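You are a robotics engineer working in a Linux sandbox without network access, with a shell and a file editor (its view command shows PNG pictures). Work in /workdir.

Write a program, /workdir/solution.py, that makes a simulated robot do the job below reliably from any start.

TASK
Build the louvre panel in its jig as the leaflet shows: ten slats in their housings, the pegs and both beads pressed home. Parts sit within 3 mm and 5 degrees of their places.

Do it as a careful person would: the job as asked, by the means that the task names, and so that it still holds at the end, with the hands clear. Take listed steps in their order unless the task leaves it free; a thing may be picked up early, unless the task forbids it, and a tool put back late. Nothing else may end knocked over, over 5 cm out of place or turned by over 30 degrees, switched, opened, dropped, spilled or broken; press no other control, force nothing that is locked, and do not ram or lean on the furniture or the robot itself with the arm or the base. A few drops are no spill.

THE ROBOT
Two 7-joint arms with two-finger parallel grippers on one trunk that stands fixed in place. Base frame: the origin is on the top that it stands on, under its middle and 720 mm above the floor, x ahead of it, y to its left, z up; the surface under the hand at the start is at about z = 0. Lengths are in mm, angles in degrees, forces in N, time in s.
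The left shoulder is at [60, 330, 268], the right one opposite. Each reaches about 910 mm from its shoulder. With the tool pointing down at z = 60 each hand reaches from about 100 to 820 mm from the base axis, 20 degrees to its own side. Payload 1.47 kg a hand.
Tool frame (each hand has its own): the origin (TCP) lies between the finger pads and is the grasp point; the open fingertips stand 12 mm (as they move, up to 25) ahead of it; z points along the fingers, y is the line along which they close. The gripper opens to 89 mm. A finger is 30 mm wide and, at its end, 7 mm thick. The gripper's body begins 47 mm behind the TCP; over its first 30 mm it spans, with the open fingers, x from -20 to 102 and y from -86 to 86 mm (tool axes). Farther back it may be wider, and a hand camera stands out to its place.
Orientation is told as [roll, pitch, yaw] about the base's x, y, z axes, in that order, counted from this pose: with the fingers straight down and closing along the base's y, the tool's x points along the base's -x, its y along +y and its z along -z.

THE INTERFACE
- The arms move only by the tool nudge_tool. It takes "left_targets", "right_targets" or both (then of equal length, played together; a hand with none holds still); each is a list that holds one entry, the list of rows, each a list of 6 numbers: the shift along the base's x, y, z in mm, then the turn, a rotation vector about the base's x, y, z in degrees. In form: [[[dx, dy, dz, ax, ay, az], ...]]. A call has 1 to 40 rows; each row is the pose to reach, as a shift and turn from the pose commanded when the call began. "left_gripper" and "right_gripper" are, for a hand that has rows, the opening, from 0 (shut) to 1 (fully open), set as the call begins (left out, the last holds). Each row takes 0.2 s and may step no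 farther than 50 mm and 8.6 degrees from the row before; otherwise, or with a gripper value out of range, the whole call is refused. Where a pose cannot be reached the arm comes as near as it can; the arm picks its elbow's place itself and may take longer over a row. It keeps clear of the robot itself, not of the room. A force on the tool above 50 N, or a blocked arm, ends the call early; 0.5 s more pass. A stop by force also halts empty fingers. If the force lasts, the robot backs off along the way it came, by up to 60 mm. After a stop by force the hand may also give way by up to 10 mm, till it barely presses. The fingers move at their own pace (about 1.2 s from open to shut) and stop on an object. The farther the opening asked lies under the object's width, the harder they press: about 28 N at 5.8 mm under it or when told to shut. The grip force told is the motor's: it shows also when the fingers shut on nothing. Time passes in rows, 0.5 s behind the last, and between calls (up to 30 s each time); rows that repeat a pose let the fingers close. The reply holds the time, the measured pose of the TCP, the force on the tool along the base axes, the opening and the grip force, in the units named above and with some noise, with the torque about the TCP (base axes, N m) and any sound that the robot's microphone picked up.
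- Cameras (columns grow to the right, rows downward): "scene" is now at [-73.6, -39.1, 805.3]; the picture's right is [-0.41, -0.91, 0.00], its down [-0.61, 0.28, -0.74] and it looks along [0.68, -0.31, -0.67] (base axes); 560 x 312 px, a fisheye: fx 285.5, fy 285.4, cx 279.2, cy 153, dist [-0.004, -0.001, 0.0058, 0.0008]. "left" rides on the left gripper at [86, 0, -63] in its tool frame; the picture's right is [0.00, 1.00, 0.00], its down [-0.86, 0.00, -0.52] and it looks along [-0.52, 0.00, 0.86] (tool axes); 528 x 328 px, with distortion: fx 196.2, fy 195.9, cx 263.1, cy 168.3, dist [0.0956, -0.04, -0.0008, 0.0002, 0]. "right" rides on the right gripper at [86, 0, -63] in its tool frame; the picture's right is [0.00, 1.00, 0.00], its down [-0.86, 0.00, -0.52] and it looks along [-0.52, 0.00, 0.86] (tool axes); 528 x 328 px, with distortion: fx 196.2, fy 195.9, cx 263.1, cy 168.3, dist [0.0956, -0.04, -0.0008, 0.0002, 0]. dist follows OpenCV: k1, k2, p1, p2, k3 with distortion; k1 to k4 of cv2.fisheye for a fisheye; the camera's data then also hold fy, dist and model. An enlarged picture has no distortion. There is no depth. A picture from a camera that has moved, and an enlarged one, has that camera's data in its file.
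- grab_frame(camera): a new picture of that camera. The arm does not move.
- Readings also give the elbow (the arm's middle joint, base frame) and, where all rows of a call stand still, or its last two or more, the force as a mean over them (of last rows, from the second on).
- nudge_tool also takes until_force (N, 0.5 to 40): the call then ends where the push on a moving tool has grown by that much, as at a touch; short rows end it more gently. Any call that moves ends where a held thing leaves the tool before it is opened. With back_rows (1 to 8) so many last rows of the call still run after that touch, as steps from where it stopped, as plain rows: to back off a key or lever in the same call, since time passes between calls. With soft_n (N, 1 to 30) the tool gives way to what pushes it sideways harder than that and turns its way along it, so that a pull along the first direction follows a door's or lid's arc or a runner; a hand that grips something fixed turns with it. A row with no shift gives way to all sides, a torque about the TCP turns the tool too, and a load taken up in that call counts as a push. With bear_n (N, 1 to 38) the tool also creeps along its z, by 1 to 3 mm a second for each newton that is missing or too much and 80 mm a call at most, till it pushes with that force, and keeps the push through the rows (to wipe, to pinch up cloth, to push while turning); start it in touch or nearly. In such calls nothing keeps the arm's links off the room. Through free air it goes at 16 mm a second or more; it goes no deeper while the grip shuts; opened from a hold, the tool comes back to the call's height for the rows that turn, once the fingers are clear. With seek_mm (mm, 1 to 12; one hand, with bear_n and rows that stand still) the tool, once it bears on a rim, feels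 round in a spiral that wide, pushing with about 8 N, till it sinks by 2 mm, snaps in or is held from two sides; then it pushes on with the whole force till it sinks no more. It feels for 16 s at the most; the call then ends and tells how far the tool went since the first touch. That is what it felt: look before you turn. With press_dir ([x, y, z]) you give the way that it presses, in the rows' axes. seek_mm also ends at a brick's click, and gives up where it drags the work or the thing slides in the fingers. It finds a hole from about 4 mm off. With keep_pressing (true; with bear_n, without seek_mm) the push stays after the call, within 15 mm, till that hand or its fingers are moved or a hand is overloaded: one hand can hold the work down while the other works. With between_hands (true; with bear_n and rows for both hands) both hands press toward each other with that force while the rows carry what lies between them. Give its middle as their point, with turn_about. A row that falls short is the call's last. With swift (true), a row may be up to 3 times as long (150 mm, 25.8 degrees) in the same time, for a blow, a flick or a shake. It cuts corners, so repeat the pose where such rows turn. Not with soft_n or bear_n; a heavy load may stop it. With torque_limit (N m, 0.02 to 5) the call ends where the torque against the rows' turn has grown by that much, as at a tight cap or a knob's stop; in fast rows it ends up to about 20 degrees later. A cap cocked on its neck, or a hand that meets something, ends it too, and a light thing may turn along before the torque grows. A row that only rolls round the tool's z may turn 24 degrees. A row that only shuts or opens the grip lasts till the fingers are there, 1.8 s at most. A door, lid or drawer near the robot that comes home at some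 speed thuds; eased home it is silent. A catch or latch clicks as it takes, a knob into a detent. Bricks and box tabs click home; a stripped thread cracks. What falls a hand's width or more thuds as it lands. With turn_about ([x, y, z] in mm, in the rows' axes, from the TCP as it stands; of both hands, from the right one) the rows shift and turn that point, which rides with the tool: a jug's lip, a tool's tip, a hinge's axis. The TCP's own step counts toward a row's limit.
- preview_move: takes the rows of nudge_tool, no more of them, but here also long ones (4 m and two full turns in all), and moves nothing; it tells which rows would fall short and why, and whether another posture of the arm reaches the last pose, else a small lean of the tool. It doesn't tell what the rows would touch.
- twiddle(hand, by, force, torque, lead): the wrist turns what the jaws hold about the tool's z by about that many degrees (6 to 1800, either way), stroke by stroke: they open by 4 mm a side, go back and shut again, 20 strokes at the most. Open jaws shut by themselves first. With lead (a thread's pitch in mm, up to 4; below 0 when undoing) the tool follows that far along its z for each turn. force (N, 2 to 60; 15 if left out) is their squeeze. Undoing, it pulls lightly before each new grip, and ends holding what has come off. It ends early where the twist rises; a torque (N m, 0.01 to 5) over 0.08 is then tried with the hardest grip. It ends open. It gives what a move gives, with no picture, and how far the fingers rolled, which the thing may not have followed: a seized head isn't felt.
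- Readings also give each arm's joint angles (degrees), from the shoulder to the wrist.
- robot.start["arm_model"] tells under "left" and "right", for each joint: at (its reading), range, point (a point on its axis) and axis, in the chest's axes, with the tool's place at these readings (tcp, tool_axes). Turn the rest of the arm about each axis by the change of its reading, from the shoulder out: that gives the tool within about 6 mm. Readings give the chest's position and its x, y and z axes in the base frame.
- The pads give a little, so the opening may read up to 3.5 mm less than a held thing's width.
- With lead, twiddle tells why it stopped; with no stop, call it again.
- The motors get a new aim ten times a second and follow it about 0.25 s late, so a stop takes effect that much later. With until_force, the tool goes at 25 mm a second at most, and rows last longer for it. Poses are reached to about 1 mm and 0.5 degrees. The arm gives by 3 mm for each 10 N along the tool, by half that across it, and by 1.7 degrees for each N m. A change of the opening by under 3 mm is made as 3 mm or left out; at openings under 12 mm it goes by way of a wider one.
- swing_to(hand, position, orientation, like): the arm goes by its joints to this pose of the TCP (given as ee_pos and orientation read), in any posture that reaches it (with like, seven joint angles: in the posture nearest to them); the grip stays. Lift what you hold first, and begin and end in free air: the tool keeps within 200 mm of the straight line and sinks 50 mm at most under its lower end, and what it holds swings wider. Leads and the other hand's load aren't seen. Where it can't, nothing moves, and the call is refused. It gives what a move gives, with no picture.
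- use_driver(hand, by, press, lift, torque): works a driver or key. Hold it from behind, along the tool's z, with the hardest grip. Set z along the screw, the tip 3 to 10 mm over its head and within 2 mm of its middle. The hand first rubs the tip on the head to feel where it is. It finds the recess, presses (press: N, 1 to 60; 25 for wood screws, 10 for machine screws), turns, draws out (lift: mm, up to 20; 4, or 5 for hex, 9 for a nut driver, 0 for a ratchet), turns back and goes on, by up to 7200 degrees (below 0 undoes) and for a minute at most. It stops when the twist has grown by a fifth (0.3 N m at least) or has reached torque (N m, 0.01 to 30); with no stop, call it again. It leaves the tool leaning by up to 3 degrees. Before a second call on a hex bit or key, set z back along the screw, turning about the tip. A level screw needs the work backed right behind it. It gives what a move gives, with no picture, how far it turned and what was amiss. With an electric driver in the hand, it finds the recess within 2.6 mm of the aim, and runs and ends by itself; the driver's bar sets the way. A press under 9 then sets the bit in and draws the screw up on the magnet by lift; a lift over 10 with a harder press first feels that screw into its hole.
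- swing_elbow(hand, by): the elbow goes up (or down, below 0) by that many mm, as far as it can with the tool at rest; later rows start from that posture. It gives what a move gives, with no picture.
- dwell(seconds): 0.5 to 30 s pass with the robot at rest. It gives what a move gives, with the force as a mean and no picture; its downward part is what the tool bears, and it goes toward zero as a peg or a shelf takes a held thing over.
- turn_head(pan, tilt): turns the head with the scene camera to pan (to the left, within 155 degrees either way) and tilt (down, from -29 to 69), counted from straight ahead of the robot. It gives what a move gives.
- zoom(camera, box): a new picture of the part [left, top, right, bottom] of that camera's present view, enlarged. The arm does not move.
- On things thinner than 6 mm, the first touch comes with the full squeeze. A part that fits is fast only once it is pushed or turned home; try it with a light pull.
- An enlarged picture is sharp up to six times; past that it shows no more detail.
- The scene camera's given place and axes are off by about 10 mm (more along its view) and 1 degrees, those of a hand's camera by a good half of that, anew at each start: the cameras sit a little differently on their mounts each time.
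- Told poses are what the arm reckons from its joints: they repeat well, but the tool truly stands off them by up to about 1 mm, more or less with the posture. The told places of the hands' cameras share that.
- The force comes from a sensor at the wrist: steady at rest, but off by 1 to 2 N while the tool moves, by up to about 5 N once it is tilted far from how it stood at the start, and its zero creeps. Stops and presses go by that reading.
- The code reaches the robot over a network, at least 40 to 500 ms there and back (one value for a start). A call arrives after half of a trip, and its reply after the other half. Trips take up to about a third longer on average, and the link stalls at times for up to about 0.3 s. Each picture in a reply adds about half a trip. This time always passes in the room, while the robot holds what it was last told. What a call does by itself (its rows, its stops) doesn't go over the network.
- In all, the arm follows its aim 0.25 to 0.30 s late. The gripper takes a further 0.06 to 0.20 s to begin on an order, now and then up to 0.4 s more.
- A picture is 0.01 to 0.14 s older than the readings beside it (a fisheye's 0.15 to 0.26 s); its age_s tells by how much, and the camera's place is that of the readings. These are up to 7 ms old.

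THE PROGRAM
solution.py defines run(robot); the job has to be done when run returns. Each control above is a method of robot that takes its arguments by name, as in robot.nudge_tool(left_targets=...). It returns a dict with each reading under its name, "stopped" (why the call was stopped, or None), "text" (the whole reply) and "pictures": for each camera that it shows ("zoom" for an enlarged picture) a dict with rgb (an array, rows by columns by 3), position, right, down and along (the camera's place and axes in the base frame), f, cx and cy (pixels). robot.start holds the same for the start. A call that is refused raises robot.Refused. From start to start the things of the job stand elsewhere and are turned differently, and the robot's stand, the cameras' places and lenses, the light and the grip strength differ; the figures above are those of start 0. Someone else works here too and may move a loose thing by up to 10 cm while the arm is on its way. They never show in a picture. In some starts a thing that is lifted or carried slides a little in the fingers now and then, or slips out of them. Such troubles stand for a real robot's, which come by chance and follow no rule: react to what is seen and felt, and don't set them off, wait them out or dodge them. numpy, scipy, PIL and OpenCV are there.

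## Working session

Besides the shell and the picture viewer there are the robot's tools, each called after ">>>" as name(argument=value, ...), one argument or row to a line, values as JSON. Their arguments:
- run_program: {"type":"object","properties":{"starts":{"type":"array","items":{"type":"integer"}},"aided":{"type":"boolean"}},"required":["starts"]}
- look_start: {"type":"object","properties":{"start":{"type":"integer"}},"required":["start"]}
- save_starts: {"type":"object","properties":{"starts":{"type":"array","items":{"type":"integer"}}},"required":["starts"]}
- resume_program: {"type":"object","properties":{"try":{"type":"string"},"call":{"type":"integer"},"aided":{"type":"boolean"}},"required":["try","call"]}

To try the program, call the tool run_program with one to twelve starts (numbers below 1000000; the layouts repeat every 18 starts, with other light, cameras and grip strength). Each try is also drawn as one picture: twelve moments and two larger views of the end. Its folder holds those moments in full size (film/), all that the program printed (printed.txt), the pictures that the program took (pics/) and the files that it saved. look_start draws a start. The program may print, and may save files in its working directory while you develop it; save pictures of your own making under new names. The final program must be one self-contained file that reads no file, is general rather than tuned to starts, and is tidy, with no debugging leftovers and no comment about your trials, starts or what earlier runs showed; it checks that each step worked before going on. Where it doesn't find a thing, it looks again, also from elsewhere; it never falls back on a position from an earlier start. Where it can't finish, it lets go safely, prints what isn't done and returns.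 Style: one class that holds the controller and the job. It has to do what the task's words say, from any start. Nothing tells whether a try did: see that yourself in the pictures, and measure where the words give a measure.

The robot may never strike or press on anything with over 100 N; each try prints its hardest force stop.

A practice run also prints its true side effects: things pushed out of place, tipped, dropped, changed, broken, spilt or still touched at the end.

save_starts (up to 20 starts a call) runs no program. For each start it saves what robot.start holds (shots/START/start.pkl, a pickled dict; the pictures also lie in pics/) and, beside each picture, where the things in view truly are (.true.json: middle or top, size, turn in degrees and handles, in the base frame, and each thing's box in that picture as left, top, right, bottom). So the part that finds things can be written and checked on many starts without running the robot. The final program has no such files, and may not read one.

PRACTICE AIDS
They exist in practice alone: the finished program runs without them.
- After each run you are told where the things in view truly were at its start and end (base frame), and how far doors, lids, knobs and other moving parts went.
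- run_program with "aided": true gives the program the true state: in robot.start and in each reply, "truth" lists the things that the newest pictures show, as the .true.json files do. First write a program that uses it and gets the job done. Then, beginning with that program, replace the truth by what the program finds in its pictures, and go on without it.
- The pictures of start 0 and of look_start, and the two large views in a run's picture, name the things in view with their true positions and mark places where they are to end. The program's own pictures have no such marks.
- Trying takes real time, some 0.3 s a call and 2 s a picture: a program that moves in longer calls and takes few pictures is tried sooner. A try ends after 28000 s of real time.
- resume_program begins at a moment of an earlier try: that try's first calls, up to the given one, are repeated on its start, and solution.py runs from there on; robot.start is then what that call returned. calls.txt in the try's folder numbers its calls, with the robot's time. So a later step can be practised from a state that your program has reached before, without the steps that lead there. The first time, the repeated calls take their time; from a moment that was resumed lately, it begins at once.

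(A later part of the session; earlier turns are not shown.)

```bash
cd /workdir && cat src/a_geometry.py src/b_class.py
```

```text
"""Builds a louvre panel in its jig with two arms and their hand cameras.

Poses are 4 x 4 matrices in the base frame, lengths are mm and angles degrees. A box is the
matrix that maps the cube from -1 to 1 onto it. An edge sample is four vectors: a point, the
stretch of edge around it and the normals of the two faces that meet there. A part's own x runs along
its length, a peg's towards its head; the z of the others points up when they are built in.
"""
from contextlib import suppress
from itertools import product
from types import SimpleNamespace as Record

import cv2
import numpy as np
from numpy.linalg import inv, norm
from scipy.spatial.transform import Rotation

X, Y, Z = np.eye(3)
SIDES = (-1, 1)
DOWN = np.diag([-1.0, 1, -1, 1])
SHOULDERS = {'right': np.array([60.0, -330, 268]), 'left': np.array([60.0, 330, 268])}
OTHER = {'right': 'left', 'left': 'right'}
FULLY_OPEN = 88.8
HOUSINGS = -127.7 + 28 * np.arange(10)
VIVID = 3 * np.eye(3) - 2 / 3


def unit(v):
    return v / np.maximum(norm(v, axis=-1, keepdims=True), 1e-9)


def frame(place=(0, 0, 0), turn=(0, 0, 0)):
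    """The pose with this origin, turned by this rotation vector."""
    pose = np.eye(4)
    pose[:3, :3] = cv2.Rodrigues(np.radians(np.array(turn, float)))[0]
    pose[:3, 3] = place
    return pose


def turn_of(pose):
    return Rotation.from_matrix(pose[:3, :3]).as_rotvec(degrees=True)


def apply(pose, points):
    return np.asarray(points, float) @ pose[:3, :3].T + pose[:3, 3]


def box(x, y, z):
    low, high = np.sort(np.array([x, y, z], float)).T
    return frame((low + high) / 2) @ np.diag([*(high - low) / 2, 1])


def grown(boxes, margin):
    boxes = np.array(boxes)
    boxes[:, :3, :3] *= 1 + margin / norm(boxes[:, :3, :3], axis=1, keepdims=True)
    return boxes


def extent(boxes):
    """The lowest and the highest coordinates that the boxes reach."""
    sizes = abs(boxes[:, :3, :3]).sum(2)
    return np.array([(boxes[:, :3, 3] - sizes).min(0), (boxes[:, :3, 3] + sizes).max(0)])


def gap(ours, theirs):
    """The least distance between two sets of boxes; below zero they overlap."""
    apart = ours[:, None, :3, 3] - theirs[None, :, :3, 3]
    sizes = [abs(b[:, :3, :3]).sum(2) for b in (ours, theirs)]
    i, j = np.nonzero((abs(apart) - sizes[0][:, None] - sizes[1][None]).max(2) < 20)
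    if not len(i):
        return 20.0
    a, b = ours[i, :3, :3].transpose(0, 2, 1), theirs[j, :3, :3].transpose(0, 2, 1)
    axes = unit(np.concatenate([a, b, np.cross(a[:, :, None], b[:, None]).reshape(-1, 9, 3) + 1e-6 * X], 1))
    spans = abs(axes @ np.concatenate([a, b], 1).transpose(0, 2, 1)).sum(2)
    return (abs(axes @ apart[i, j, :, None])[..., 0] - spans).max(1).min()


def first_hit(boxes, starts, ends):
    """The share of each line from a start to an end that lies before the first box."""
    back = inv(boxes)
    a, b = (np.atleast_2d(p) @ back[:, :3, :3].transpose(0, 2, 1) + back[:, None, :3, 3] for p in (starts, ends))
    rate = 1 / (b - a + 1e-12)
    middle, half = -a * rate, abs(rate)
    enter, leave = (middle - half).max(2), (middle + half).min(2)
    return np.where((enter < leave) & (leave > 0), enter, 1).min(0).clip(0, 1)


def gripper(opening):
    """The hand's boxes in its tool frame; the first two are the fingertips."""
    tip, inner = tip_reach(opening), opening / 2
    fingers = [((-half, half), (side * inner, side * (inner + thick)), (tip - back, tip - front))
               for half, thick, front, back in ((15, 8.5, 0, 18), (15, 14, 18, 36), (15, 22, 36, 56), (12, 42, 56, 105))
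               for side in SIDES]
    body = [((-24, 24), (-52, 52), (-100, -47)), ((-38, 38), (-50, 50), (-250, -85)), ((-57, -30), (-18, 18), (-125, -72)),
            ((72, 104), (-22, 22), (-95, -66))]
    return np.array([box(*ranges) for ranges in fingers + body])


def tip_reach(opening):
    """How far the fingertips stand ahead of the tool's origin."""
    return np.interp(opening, (0, 6, 26, 40, 60, 88.8), (24.3, 25.1, 25.1, 24.2, 21.2, 12.1))


def grip(spot, yaw, depth, width, cost):
    """A way to hold a part: the tool's pose in the part's frame, with the fingertips that deep under the spot."""
    pose = spot @ frame(turn=yaw * Z) @ DOWN @ frame((depth - tip_reach(width)) * Z)
    return Record(pose=pose, depth=depth, width=width, cost=cost)


def bar_grips(across, up, depths, stride):
    grips = []
    for face, stage, pitch, yaw, depth in product((0, 90, 180, 270), range(-2, 3), (-20, 0, 20), (0, 180), depths):
        corners = apply(frame(turn=-face * X), [(0, -across, up[0]), (0, across, up[1])])
        spot = frame(turn=face * X) @ frame((stage * stride, corners[:, 1].mean(), corners[:, 2].max()), pitch * Y)
        grips.append(grip(spot, yaw, depth, np.ptp(corners[:, 1]), stage ** 2 + abs(pitch) / 5 + 3 * (depth < depths[0])))
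    return grips


def peg_grips():
    """Grips on the head from its end, and on the shank or the head from the side."""
    grips = []
    for roll in (frame(turn=angle * X) for angle in range(0, 360, 45)):
        grips += [grip(roll @ frame(21 * X, (90 + pitch) * Y), 0, depth, 12.6, cost)
                  for pitch, depth, cost in ((0, 10, 0), (-15, 8, 5), (15, 8, 5), (-25, 6, 10), (25, 6, 10))]
        grips += [grip(roll @ frame(x * X), yaw, depth, width, cost) for yaw in (0, 180)
                  for x, depth, width, cost in ((-13, 7, 8, 0), (-13, 2.5, 8, 2), (22, 7, 12.6, 0), (22, 4, 12.6, 2))]
    return grips


def line(start, end, face, other):
    start, end = np.array(start, float), np.array(end, float)
    count = int(np.ceil(norm(end - start) ** 0.75 / 2.5))
    step = (end - start) / count
    return [[start + step * (i + 0.5), step, face, other] for i in range(count)]


def ring(radius, count=16):
    angles = np.arange(count) * 2 * np.pi / count
    return radius * np.c_[np.cos(angles), np.sin(angles)]


def hole(middle, radius, face):
    return [[np.add(middle, (radius * x, radius * y, 0)), (-y * radius * 0.8, x * radius * 0.8, 0), face, face] for x, y in ring(1, 8)]


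def prism(outline, low, high, axes=(X, Y, Z)):
    """The edges of an anticlockwise outline in the first two axes, drawn out along the third."""
    corners = np.array(outline, float)
    following = np.roll(corners, -1, 0)
    faces = unit((following - corners) @ [-Y, X])
    edges = []
    for a, b, face, before in zip(corners, following, faces, np.roll(faces, 1, 0)):
        edges += line((*a, low), (*b, low), face, -Z) + line((*a, high), (*b, high), face, Z)
        edges += line((*a, low), (*a, high), face, before)
    return list(np.array(edges) @ np.array(axes))


def turned(profile, count=16):
    """The edges of a solid turned about x; the profile lists x and radius from end to end."""
    (x, radius), edges = np.transpose(profile), []
    slopes = unit(np.c_[-np.diff(radius), np.diff(x)])
    for angle in np.arange(count) * 360 / count:
        outs = [frame(turn=(angle + more * 180 / count) * X)[:3, 1] for more in (-1, 0, 1)]
        faces = [slopes @ [X, out] for out in outs]
        points = np.outer(x, X) + np.outer(radius, outs[1])
        for i in range(1, len(x) - 1):
            edges.append([points[i], np.cross(X, outs[1]) * radius[i] * 2 * np.pi / count, faces[1][i - 1], faces[1][i]])
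            if i < len(x) - 2:
                edges += line(points[i], points[i + 1], faces[0][i], faces[2][i])
    return edges


def block(x, y, z):
    x, y, z = np.sort([x, y, z])
    return prism([(x[0], y[0]), (x[1], y[0]), (x[1], y[1]), (x[0], y[1])], *z)


def wooden(red, yellow, level):
    return (red > -0.035) & (yellow > np.maximum(red + 0.02, 0.11)) | (level > 240)


def green(red, yellow, level):
    return (red < -0.06) & (yellow > 0.02)


def brown(red, yellow, level):
    return (red > 0.24) & (yellow > 0.26) & (yellow < 1.6 * red)


def shape(name, blocks, edges=None, colour=wooden, alike=(0 * Z,), leads=None, grips=()):
    """A thing's boxes, edges and colour, the turns that leave it looking the same, its leads and its grips."""
    edges = [edge for ranges in blocks for edge in block(*ranges)] if edges is None else edges
    return Record(name=name, boxes=np.array([box(*ranges) for ranges in blocks]), edges=np.reshape(edges, (-1, 4, 3)),
                  half=np.abs(blocks).max((0, 2)), colour=colour, alike=np.array([frame(turn=turn) for turn in alike]),
                  leads=leads, grips=grips)


def leads(starts, across, up, faces=(0, 90, 180, 270), yaws=(0, 180), rolls=(-32, -16, 0, 16, 32, 45)):
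    """The poses in which an upper long edge of a bar runs along x from the origin."""
    poses = []
    for start, face, yaw, roll, side in product(starts, faces, yaws, rolls, SIDES):
        lying = frame(turn=yaw * Z) @ frame(turn=face * X)
        corners = apply(lying, [(0, -across, up[0]), (0, across, up[1])])
        corner = -start, np.sort(corners[:, 1])[max(side, 0)], corners[:, 2].max()
        poses.append(frame(turn=roll * X) @ frame(np.negative(corner)) @ lying)
    return np.array(poses)


def lapped(name, length, shoulder, width, lap, holes, marks=(), alike=(0 * Z,)):
    """A frame member whose ends are halved; lap is the side, up or down, that is cut away."""
    outline = [(-length, -17), (length, -17), (length, 0), (shoulder, 0), (shoulder, 17), (-shoulder, 17),
               (-shoulder, 0), (-length, 0)]
    edges = prism(outline, -width, width, (X, lap * Z, Y)) + list(marks)
    for side in SIDES:
        edges += hole((side * holes, 0, 0), 4.1, lap * Z) + hole((side * holes, 0, -17 * lap), 4.1, -lap * Z)
    blocks = [((-length, length), (-width, width), (0, -17 * lap)), ((-shoulder, shoulder), (-width, width), (0, 17 * lap))]
    return shape(name, blocks, edges, wooden, alike, leads((length, shoulder), width, (-17, 17), yaws=(0, 180)[len(alike) - 1:]),
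                 bar_grips(width, (-17, 17), (19.5, 12), length / 5))


def stile(name, side):
    """A stile with its housings on this side."""
    marks = [edge for end in SIDES for edge in hole((100 * end, 5.2 * side, 17), 2.6, Z)]
    for middle in HOUSINGS:
        near, far = middle + 9.9, middle + 23.2
        marks += line((near, 9 * side, 17), (far, 9 * side, 17), Z, Z)
        for x, wall in ((near, middle - 4.7), (far, middle + 4.7)):
            marks += line((x, 9 * side, 17), (x, 18 * side, 17), Z, Z)
            marks += line((wall - 7, 18 * side, -7), (wall + 11, 18 * side, 11), side * Y, side * Y)
    form = lapped(name, 190, 149.4, 18, 1, 170, marks)
    x, y, z = form.edges[:, 0].T
    mouth = (y == 18 * side) & (z == 17) & (form.edges[:, 1, 0] != 0) & (x > -120) & ((x + 120) % 28 < 17)
    form.edges = form.edges[~mouth]
    return form


def jig(hinge_stile, seat):
    """The packer and the fences, and the same with the hinge stile in them."""
    blocks = [((-63, 63), (-140, 140), (15, 18))]
    for i, j in product(SIDES, SIDES):
        blocks += [((100.6 * i, 112.6 * i), (150 * j, 190 * j), (15, 26.3)), ((66 * i, 100 * i), (190.6 * j, 202.6 * j), (15, 26.3))]
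    bare = shape('jig', blocks)
    loaded = shape('jig', blocks, leads=np.concatenate([leads([140], 63, (15, 18), [0], rolls=[0]) @ frame(turn=90 * Z),
                                                        leads([63], 140, (15, 18), [0], rolls=[0])]))
    edges = hinge_stile.edges @ seat[:3, :3].T
    edges[:, 0] += seat[:3, 3]
    loaded.edges = np.concatenate([bare.edges, edges])
    loaded.boxes = np.concatenate([bare.boxes, seat @ hinge_stile.boxes])
    return bare, loaded


HINGE_STILE, STILE = stile('hinge stile', -1), stile('closing stile', 1)
RAIL = lapped('rail', 100, 63.3, 20, -1, 82, alike=(0 * Z, 180 * Z))
SLAT = shape('slat', [((-72, 72), (-3, 3), (-16.1, 16.1)), ((-72, 72), (-0.8, 0.8), (-18, 18))],
             prism([(3, -16.1), (3, 16.1), (0.8, 18), (-0.8, 18), (-3, 16.1), (-3, -16.1), (-0.8, -18), (0.8, -18)],
                   -72, 72, (Y, Z, X)),
             green, (0 * Z, 180 * X, 180 * Y, 180 * Z), leads([72], 3, (-17, 17), (0, 90), [0]),
             bar_grips(3, (-18, 18), (9, 5), 20))
BEAD = shape('bead', [((-148, 148), (-13, 13), (-1, 6.8)), ((-148, 148), (-10.4, 10.4), (0, 9))] +
             [((x - 2, x + 2), (-2, 2), (-9, -1)) for x in (-100, 100)],
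             prism([(13, -1), (13, 6.8), (10.4, 9), (-10.4, 9), (-13, 6.8), (-13, -1)], -148, 148, (Y, Z, X)),
             wooden, (0 * Z, 180 * Z), leads([148], 13, (-1, 8), yaws=[0]), bar_grips(13, (-1, 9), (8, 5), 38))
PEG = shape('peg', [((-21, 9), (-2.8, 2.8), (-2.8, 2.8)), ((9, 21), (-4.4, 4.4), (-4.4, 4.4))],
            turned([(-21, 0), (-21, 2.4), (-18.8, 3.8), (9, 3.8), (9, 4.9), (10.5, 6.3), (19.4, 6.3), (21, 5.1), (21, 0)]),
            brown, [turn * X for turn in range(0, 360, 15)], leads((21, 15, 9), 4, (0, 0), [0], rolls=(-30, 0, 30)),
            peg_grips())
HINGE_SEAT = frame((-82, 0, 32), 90 * Z)
JIG, LOADED_JIG = jig(HINGE_STILE, HINGE_SEAT)
HOLDERS = shape('holders', [((127, 153), (-456, -316), (15, 47.5))] +
                [((x - 10, x + 10), (-306, -220), (15, 25)) for x in (-75, 125)] +
                [((x - 7, x + 7), (228, 450), (15, 26.5)) for x in (-110, -10, 60, 160)])
BOARD = shape('board', [((-141, 192), (-460, 458), (0, 15))])
ROOM = shape('table and leaflet', [((-600, 235), (-560, 700), (-30, 0))] +
             [((-400, -158 - 19 * i), (-320, 380), (0, 45 * i + 45)) for i in range(6)], [])
TABLE = box((-260, 280), (-580, 640), (-5, 100))


def seat(name, form, place, turn, hover, shorts, opening, play, way=Z, seek=0, aside=0 * Y, snap=0):
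    """Where a part belongs in the jig's frame, and how it gets there.

    It is lined up at hover mm along way and felt in, by a spiral as wide as seek or else by steps along its length
    while it keeps aside. It counts as entered within play of the end, is let go with the fingers at that opening one
    of the shorts before the end, and is then pressed home with the force snap if it is a push fit.
    """
    return Record(name=name, shape=form, pose=frame(place, turn), hover=hover, shorts=shorts, opening=opening, play=play,
                  way=way, seek=seek, aside=aside, snap=snap)


SEATS = ([seat('hinge stile', HINGE_STILE, (-82, 0, 32), 90 * Z, 40, (0, 4), 52, 4, seek=3),
          seat('closing stile', STILE, (82, 0, 32), 90 * Z, 20, (0, 4), 52, 4, seek=3)] +
         [seat(f'rail {n + 1}', RAIL, (0, 170 * side, 32), 0 * Z, 30, (0, 4), 54, 10, aside=2 * side * Y)
          for n, side in enumerate((1, -1))] +
         [seat(f'peg {n + 1}', PEG, (x, y, 39), -90 * Y, 50, (12,), 26, 20, seek=3, snap=35)
          for n, (y, x) in enumerate(product((170, -170), (82, -82)))] +
         [seat(f'slat {n + 1}', SLAT, (0, y, 32), -45 * X, 48, (15, 20, 26, 30), 11, 34, unit(Y + Z))
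          for n, y in enumerate(HOUSINGS[::-1])] +
         [seat(f'bead {n + 1}', BEAD, (x, 0, 50), 90 * Z, 18, (0, 3), 42, 4, seek=4, snap=36)
          for n, x in enumerate((76.8, -76.8))])
SUPPLY = ([(HINGE_STILE, HINGE_SEAT), (STILE, frame((163, 0, 32), 90 * Z))] +
          [(RAIL, frame((-30, y, 32))) for y in (-353, -425)] + [(BEAD, frame((25, y, 26))) for y in (-236, -290)] +
          [(SLAT, frame((x, 245 + 47 * i, 33))) for x in (-60, 110) for i in range(5)] +
          [(PEG, frame((140, -332 - 36 * i, 39), -90 * Y)) for i in range(4)])


def solid(things):
    return np.concatenate([np.zeros((0, 4, 4))] + [t.pose @ t.shape.boxes for t in things if t.pose is not None])


def inward(edges):
    return edges[:, 0] - 3.3 * unit(edges[:, 2] + edges[:, 3])


def facing(edges, eye):
    """Which edges can be seen from the eye; a round surface shows only its outline."""
    front = ((eye[..., None, None, :] - edges[:, :1]) * edges[:, 2:]).sum(-1) > 0
    bend = (edges[:, 2] * edges[:, 3]).sum(1)
    return np.where((bend > 0.72) & (bend < 0.999), front[..., 0] ^ front[..., 1], front.any(-1))


def levers(axes, points, ways):
    """How far each point goes along its way for a shift along, or a turn about, each of the axes."""
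    ways = ways @ axes[:3, :3]
    return np.c_[ways, np.radians(np.cross(apply(inv(axes), points), ways))]


def sample(image, spots):
    return cv2.remap(image, spots.astype(np.float32), None, cv2.INTER_LINEAR, borderMode=cv2.BORDER_REPLICATE)


def heading(ways, slack=0):
    """Which of eight directions in a picture the ways have, give or take the slack."""
    eighths = np.arctan2(ways[..., 1], ways[..., 0]) * 8 / np.pi
    return np.array([(eighths + more).round().astype(int) % 8 for more in {0, -slack, slack}])


def same(form, pose, other, distance, angle):
    """Whether two poses of a shape lie within that distance and angle of each other."""
    change = inv(other) @ pose
    cosine = change[0, 0] if form is PEG else max((np.trace(change @ turn) - 2) / 2 for turn in form.alike)
    return norm(change[:3, 3]) < distance and cosine > np.cos(np.radians(angle))


def among(form, pose, others, distance, angle):
    return any(same(form, pose, other, distance, angle) for other in others)


def along(lines):
    """Poses at either end of each line, with x along it and y level."""
    lines = np.concatenate([lines, lines[:, ::-1]])
    ways = unit(lines[:, 1] - lines[:, 0])
    level = unit(np.cross(Z, ways))
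    poses = np.tile(np.eye(4), (len(lines), 1, 1))
    poses[:, :3] = np.stack([ways, level, np.cross(ways, level), lines[:, 0]], -1)
    return poses


def upright(way):
    """The turn that takes the base's z to this direction."""
    return unit(np.cross(Z, way)) * np.degrees(np.arccos(np.clip(way[2], -1, 1)))


def jumps(*ranges):
    """All combinations of shifts along x and z and turns about y, each given as its limits and its step."""
    return np.array([frame((x, 0, z), pitch * Y) for x, z, pitch in product(*(np.arange(a, b + 1, step) for a, b, step in ranges))])


LYING = (3, 3, 0.4, 0.3, 0.3, 2)
FLIPS = np.array([frame(turn=180 * axis) for axis in (0 * X, X, Y, Z)])
LENGTHWISE = jumps((-100, 100, 4), (0, 0, 1), (0, 0, 1))
SIDEWAYS = np.array([frame((x, y, 0)) for x, y in product(range(-9, 10, 3), repeat=2)])
IN_FINGERS = np.concatenate([jumps((0, 0, 1), (-4, 8, 4), (-42, 42, 3)), jumps((-24, 24, 4), (0, 0, 1), (0, 0, 1))])
IN_SEAT = jumps((0, 0, 1), (0, 36, 3), (-12, 12, 4))


def pointing(place, yaw=180, lean=0 * Z):
    """The tool's pose with the fingers down, turned by yaw and then leaned by that rotation vector."""
    return frame(place, lean) @ frame(turn=yaw * Z) @ DOWN


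def backed(tools, distance):
    return tools @ frame(-distance * Z)


def leaning(tools):
    return np.degrees(np.arccos(np.clip(-tools[..., 2, 2], -1, 1)))


def bearing(hand, point):
    x, y, _ = point - SHOULDERS[hand]
    return np.degrees(np.arctan2(y, x))


def nearer(point):
    return 'left' if point[1] > 0 else 'right'


def swept(tool, opening, distances=(0, 20, 45)):
    """The hand's boxes on its way to this pose."""
    return np.concatenate([backed(tool, distance) @ gripper(opening) for distance in distances])


def cramp(room):
    """The cost of having only so much room."""
    return max(4 - room, 0) ** 2 / 4 if room > 0.3 else np.inf


def strain(hand, tools):
    """The cost of the arm's posture, elbow up, at these poses of the tool; infinite where it is of no use.

    A low upper arm would lie on the leaflet, a straight wrist is singular and the wrist's roll has its limits.
    """
    z, reach = tools[..., :3, 2], tools[..., :3, 3] - SHOULDERS[hand]
    forearm = unit(reach * (1, 1, 0))
    for _ in range(3):
        out = unit(np.cross(np.cross(z, forearm), z))
        wrist = reach - 247 * z - 76 * out
        span = norm(wrist, axis=-1)
        rise = np.arcsin(wrist[..., 2] / span)
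        at_shoulder, at_wrist = (np.arccos(np.clip((a * a + span ** 2 - b * b) / (2 * a * span), -1, 1))
                                 for a, b in ((297.7, 351.2), (351.2, 297.7)))
        slope = (rise - at_wrist - np.radians(12.7))[..., None]
        forearm = unit(wrist * (1, 1, 0)) * np.cos(slope) + Z * np.sin(slope)
    pitch = 79.8 - np.degrees(rise + at_shoulder)
    bend, roll = (np.degrees(np.arccos((a * b).sum(-1).clip(-1, 1))) for a, b in ((forearm, z), (out, tools[..., :3, 0])))
    cost = (pitch - 41).clip(0) ** 2 / 10 + 6 * (pitch - 48).clip(0) + (30 - bend).clip(0) ** 2 / 20 + (roll / 90) ** 2
    return np.where((pitch < 57) & (bend > 15) & (bend < 150) & (roll < 155) & (span > 200) & (out[..., 2] < 0.8), cost, np.inf)


def between(hand, start, end, step):
    """Poses from the start to the end, a row apart, on the way that keeps the wrist's roll in its range."""
    def split(tool):
        lean = upright(-tool[:3, 2])
        x, y = (frame(turn=-lean) @ tool @ DOWN)[:2, 0]
        ahead = bearing(hand, backed(tool, 150)[:3, 3])
        return np.r_[tool[:3, 3], lean, (np.degrees(np.arctan2(y, x)) - ahead) % 360 + ahead]

    start, end = split(start), split(end)
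    change = end - start
    count = int(max(norm(change[:3]) / step, (norm(change[3:6]) + abs(change[6])) / 8)) + 1
    return [pointing(row[:3], row[6], row[3:6]) for row in np.linspace(start, end, count + 1)[1:]]


PARKS = {'right': pointing((360, -430, 300)), 'left': pointing((350, 480, 300))}
MEETINGS = np.array([frame((x, y, 140), yaw * Z) @ frame(turn=spin * Y)
                     for x, y, yaw, spin in product((0, 50), (-80, 0, 80), (-25, 0, 25), range(0, 360, 45))])


class Louvre:
    """The controller of the two arms and the job that they do."""

    SEEN = 0.33     # the agreement from which a thing counts as seen where it was expected
    FOUND = 0.45    # the same for a thing that was searched for

    def __init__(self, robot):
        self.robot, self.reading = robot, robot.start
        self.aim = {hand: self.tool(hand) for hand in OTHER}
        self.samples = dict.fromkeys(OTHER, 1)
        self.mount = {camera: np.eye(4) for camera in (*OTHER, 'scene')}
        self.cast = {camera: np.zeros(2) for camera in self.mount}
        self.overview = robot.start['pictures']['scene']
        self.jig = Record(shape=JIG, pose=None)
        self.bench = [Record(shape=form, pose=None) for form in (HOLDERS, BOARD, ROOM)]
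        self.parts = []
        self.hold = None
        self.snapped = False

    def known(self, *but):
        """The things whose poses are known, but for these."""
        return [t for t in [self.jig, *self.bench, *self.parts] if t.pose is not None and not any(t is b for b in but)]

    def loose(self, form=None):
        return [part for part in self.parts if part.seat is None and (form is None or part.shape is form)]

    def filled(self, seat):
        return any(part.seat is seat for part in self.parts)

    def lose(self, part):
        """Forgets the part's pose but for where to begin looking."""
        part.last, part.pose, part.seat, part.sought, part.phantoms = part.pose, None, None, False, []
```

```bash
cd /workdir && cat src/d_motion.py src/e_plan.py
```

```text
    # Moving

    def tool(self, hand):
        pose = frame(self.reading[hand + '_ee_pos'])
        pose[:3, :3] = Rotation.from_euler('xyz', self.reading[hand + '_orientation'], degrees=True).as_matrix()
        return pose @ DOWN

    def width(self, hand):
        return self.reading[hand + '_grip_width']

    def hand_boxes(self, hand):
        return self.tool(hand) @ gripper(self.width(hand))

    def call(self, control, **arguments):
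        """Uses a control of the robot and keeps what the reply tells."""
        reply = getattr(self.robot, control)(**arguments)
        self.reading = {**self.reading, **reply}
        self.snapped |= any(row.startswith('heard') and 'snap' in row for row in reply['text'].splitlines())
        if self.hold:
            self.hold.part.pose = self.tool(self.hold.hand) @ inv(self.hold.pose)
        return reply

    def move(self, hand, *poses, step=40, rest=0, opening=None, **options):
        """Takes the tool through the poses; returns whether a touch ended the way.

        Rows count from the commanded pose, which no reply gives: it is reckoned along, and evened out with the
        measured pose after each free move.
        """
        path = [self.aim[hand]]
        for pose in poses or path[:]:
            path += between(hand, path[-1], pose, step)
        path = path[1:] + path[-1:] * rest
        free = poses and not options
        if opening is not None:
            options[hand + '_gripper'] = float(opening / FULLY_OPEN)
        while path:
            start = self.aim[hand]
            rows = np.array([np.r_[pose[:3, 3] - start[:3, 3], turn_of(pose @ inv(start))] for pose in path[:40]])
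            rows = rows[:20] if norm(rows[:, 3:], axis=1).max() > 165 else rows
            stopped = self.call('nudge_tool', **{hand + '_targets': [rows.tolist()]}, **options)['stopped'] or ''
            self.aim[hand], path, tool = path[len(rows) - 1], path[len(rows):], self.tool(hand)
            touched = "on the row's line" in stopped
            if touched:
                way = unit(rows[-1, :3])
                self.aim[hand], self.samples[hand] = frame(way * (way @ (tool - start)[:3, 3])) @ start, 1
            elif stopped or 'bear_n' in options:
                self.aim[hand], self.samples[hand] = tool, 0
            elif free and not path:
                self.samples[hand] = min(self.samples[hand] + 1, 8)
                miss = inv(self.aim[hand]) @ tool
                share = 1 if norm(miss[:3, 3]) > 4 else 1 / self.samples[hand]
                self.aim[hand] = self.aim[hand] @ frame(share * miss[:3, 3], share * turn_of(miss))
            if self.hold and self.hold.hand == hand and ('left the tool' in stopped or self.width(hand) < self.hold.width / 2):
                part, self.hold = self.hold.part, None
                self.lose(part)
                raise RuntimeError(f'the {part.shape.name} slipped out of the fingers')
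            if stopped and free:
                raise RuntimeError(f'the {hand} arm was stopped on its way')
            if stopped:
                return True
        return False

    def shift(self, hand, by, **options):
        return self.move(hand, frame(by) @ self.aim[hand], **options)

    def travel(self, hand, goal, opening=None):
        """Takes the tool to the goal along the lowest way that keeps it and its load clear of everything."""
        if not self.hold and goal is not PARKS[hand]:
            self.park(OTHER[hand])
        start, world = self.aim[hand], self.known()
        boxes = gripper(max(self.width(hand), opening or 0))
        if self.hold and self.hold.hand == hand:
            form, world = self.hold.part.shape, self.known(self.hold.part)
            boxes = np.concatenate([boxes, inv(self.hold.pose) @ grown(form.boxes, form.half.max() / 12)])
        world = np.concatenate([solid(world), self.hand_boxes(OTHER[hand])])
        ways = []
        for level in min(start[2, 3], goal[2, 3]) + np.arange(0, 260, 15):
            ends = [frame(max(level - pose[2, 3], 0) * Z) @ pose for pose in (start, goal)]
            ways.append((min(gap(pose @ boxes, world) for pose in [ends[0], *between(hand, *ends, 20)]), ends))
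            if ways[-1][0] > 15:
                break
        room, ends = max(ways, key=lambda way: way[0])
        if room < 0:
            raise RuntimeError(f'there is no free way for the {hand} hand')
        self.move(hand, *ends, goal, step=20 if self.hold else 35, opening=opening)
        if norm((self.tool(hand) - goal)[:3, 3]) > 10:
            raise RuntimeError(f'the {hand} hand fell short')
        if not self.hold:
            self.raise_elbow(hand)

    def raise_elbow(self, hand):
        """Brings a sunken elbow up again, unless that would turn the right shoulder's bulge towards the leaflet."""
        twist = self.reading[hand + '_joint angles'][2]
        if abs(twist) > 28 and (hand == 'left' or twist > 0 or bearing(hand, self.aim[hand][:3, 3]) > 0):
            with suppress(self.robot.Refused):
                self.call('swing_elbow', hand=hand, by=40)
                self.aim[hand], self.samples[hand] = self.tool(hand), 1

    def park(self, hand):
        if norm((self.aim[hand] - PARKS[hand])[:3, 3]) > 20:
            self.travel(hand, PARKS[hand])

    def look_at(self, hand, point, height, yaw=0, zoom=()):
        """Views of the point from about that high above it, with the hand turned by yaw from its easiest posture."""
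        out, world, options = unit((point - SHOULDERS[hand]) * (1, 1, 0)), solid(self.known()), []
        for lean, back, rise in product((0, 15, 30), range(0, 241, 30), range(0, 161, 40)):
            tool = backed(pointing(point - back * out, bearing(hand, point) + 180 + yaw, lean * np.cross(-Z, out)), height + rise)
            options.append((strain(hand, tool) + lean / 10 + (back + rise) / 15, tool))
        for cost, tool in sorted(options, key=lambda option: option[0]):
            if cost < np.inf and gap(tool @ gripper(FULLY_OPEN), world) > 15:
                self.travel(hand, tool, FULLY_OPEN)
                return self.see(hand, *zoom)
        return []

    def look_down(self, x, y):
        """A wide view from high above this place."""
        self.travel(nearer((x, y)), pointing((x - 30, y, 300), lean=-25 * Y), FULLY_OPEN)
        return self.see(nearer((x, y)))

    # Planning

    def ways_to_pick(self, part):
        """The holds with which the part can be taken from where it lies, each as a chain of one with its cost."""
        form, world, chains = part.shape, solid(self.known(part)), []
        tools = part.pose @ np.array([g.pose for g in form.grips])
        for hand in OTHER:
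            costs = np.where(leaning(tools) < 50, strain(hand, tools) + (leaning(tools) / 20) ** 2, np.inf)
            for g, tool, cost in zip(form.grips, tools, costs):
                if cost < np.inf:
                    shut = gap(tool @ gripper(g.width), world)
                    tight, opening = min((cramp(min(shut, gap(swept(tool, g.width + spare), world))) + extra, g.width + spare)
                                         for spare, extra in ((18, 0), (10, 2), (6, 5)))
                    hold = Record(hand=hand, part=part, pose=g.pose, width=g.width, opening=opening, depth=g.depth)
                    chains.append((cost + g.cost + tight, [hold]))
        return [chain for chain in chains if chain[0] < np.inf]

    def way_to_seat(self, hold, seat, world, turns):
        """The cost of seating a part from this hold, the best of these turns in the seat and how short to let go."""
        tools = self.jig.pose @ seat.pose @ turns @ hold.pose
        way = self.jig.pose[:3, :3] @ seat.way
        costs = np.where(tools[:, :3, 2] @ way < -0.75, strain(hold.hand, tools), np.inf)
        options = [(np.inf, 0, 0)]
        for i in np.argsort(costs)[:6]:
            for extra, short in enumerate(seat.shorts if costs[i] < min(options)[0] else ()):
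                boxes = np.concatenate([frame(short * way) @ tools[i] @ gripper(width) for width in (hold.width, seat.opening)])
                options.append((costs[i] + 2 * extra + cramp(gap(boxes, world)), i, short))
        cost, i, short = min(options)
        return cost, turns[i], short

    def way_to_meet(self, giver, taker):
        """The cost of passing a part from one hold to another, and the part's pose for that."""
        room = gap(swept(giver.pose, giver.width, [0]), swept(taker.pose, taker.width + 14, (0, 25)))
        if room > 2:
            room = min(room, gap(swept(giver.pose, giver.width + 14, (0, 25)), swept(taker.pose, taker.width, [0])))
        if room <= 2:
            return np.inf, None
        across = unit((backed(giver.pose, 200) - backed(taker.pose, 200))[:3, 3]) * np.sign(SHOULDERS[giver.hand][1])
        ahead = unit(np.cross(across, 0.01 * (X + 2 * Y + 3 * Z) - giver.pose[:3, 2] - taker.pose[:3, 2]))
        middle = frame((giver.pose + taker.pose)[:3, 3] / 2)
        middle[:3, :3] = np.c_[ahead, across, np.cross(ahead, across)]
        poses = frame(self.jig.pose[0, 3] * X) @ MEETINGS @ inv(middle)
        costs = sum(strain(h.hand, poses @ h.pose) + (leaning(poses @ h.pose) / 50) ** 2 for h in (giver, taker))
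        costs += strain(taker.hand, backed(poses @ taker.pose, 100)) / 2
        return costs.min() + cramp(room - 2), poses[costs.argmin()]

    def plan(self, part, seat):
        """The cheapest chain of holds from where the part is into the seat, with at most two changes of hands."""
        world, seating, best = solid(self.known(part)), {}, (np.inf, [])

        def to_seat(hold):
            key = hold.hand, id(hold.pose)
            if key not in seating:
                seating[key] = self.way_to_seat(hold, seat, world, part.shape.alike)[0]
            return seating[key]

        chains = [(0, [self.hold])] if self.hold else self.ways_to_pick(part)
        for changes_left, breadth in ((2, 24), (1, 40), (0, 0)):
            best = min([best] + [(cost + to_seat(holds[-1]), holds) for cost, holds in chains], key=lambda chain: chain[0])
            chains = sorted((chain for chain in chains if chain[0] + 20 < best[0]), key=lambda chain: chain[0])
            longer = []
            for hand, g in product(OTHER, part.shape.grips):
                hold = Record(hand=OTHER[hand], part=part, pose=g.pose, width=g.width, opening=g.width + 14)
                givers = [chain for chain in chains if chain[1][-1].hand == hand][:breadth]
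                if givers and (changes_left > 1 or to_seat(hold) < np.inf):
                    longer.append(min(((cost + 15 + g.cost + self.way_to_meet(holds[-1], hold)[0], holds + [hold])
                                       for cost, holds in givers), key=lambda chain: chain[0]))
            chains = [chain for chain in longer if chain[0] < np.inf]
        return best[1]
```

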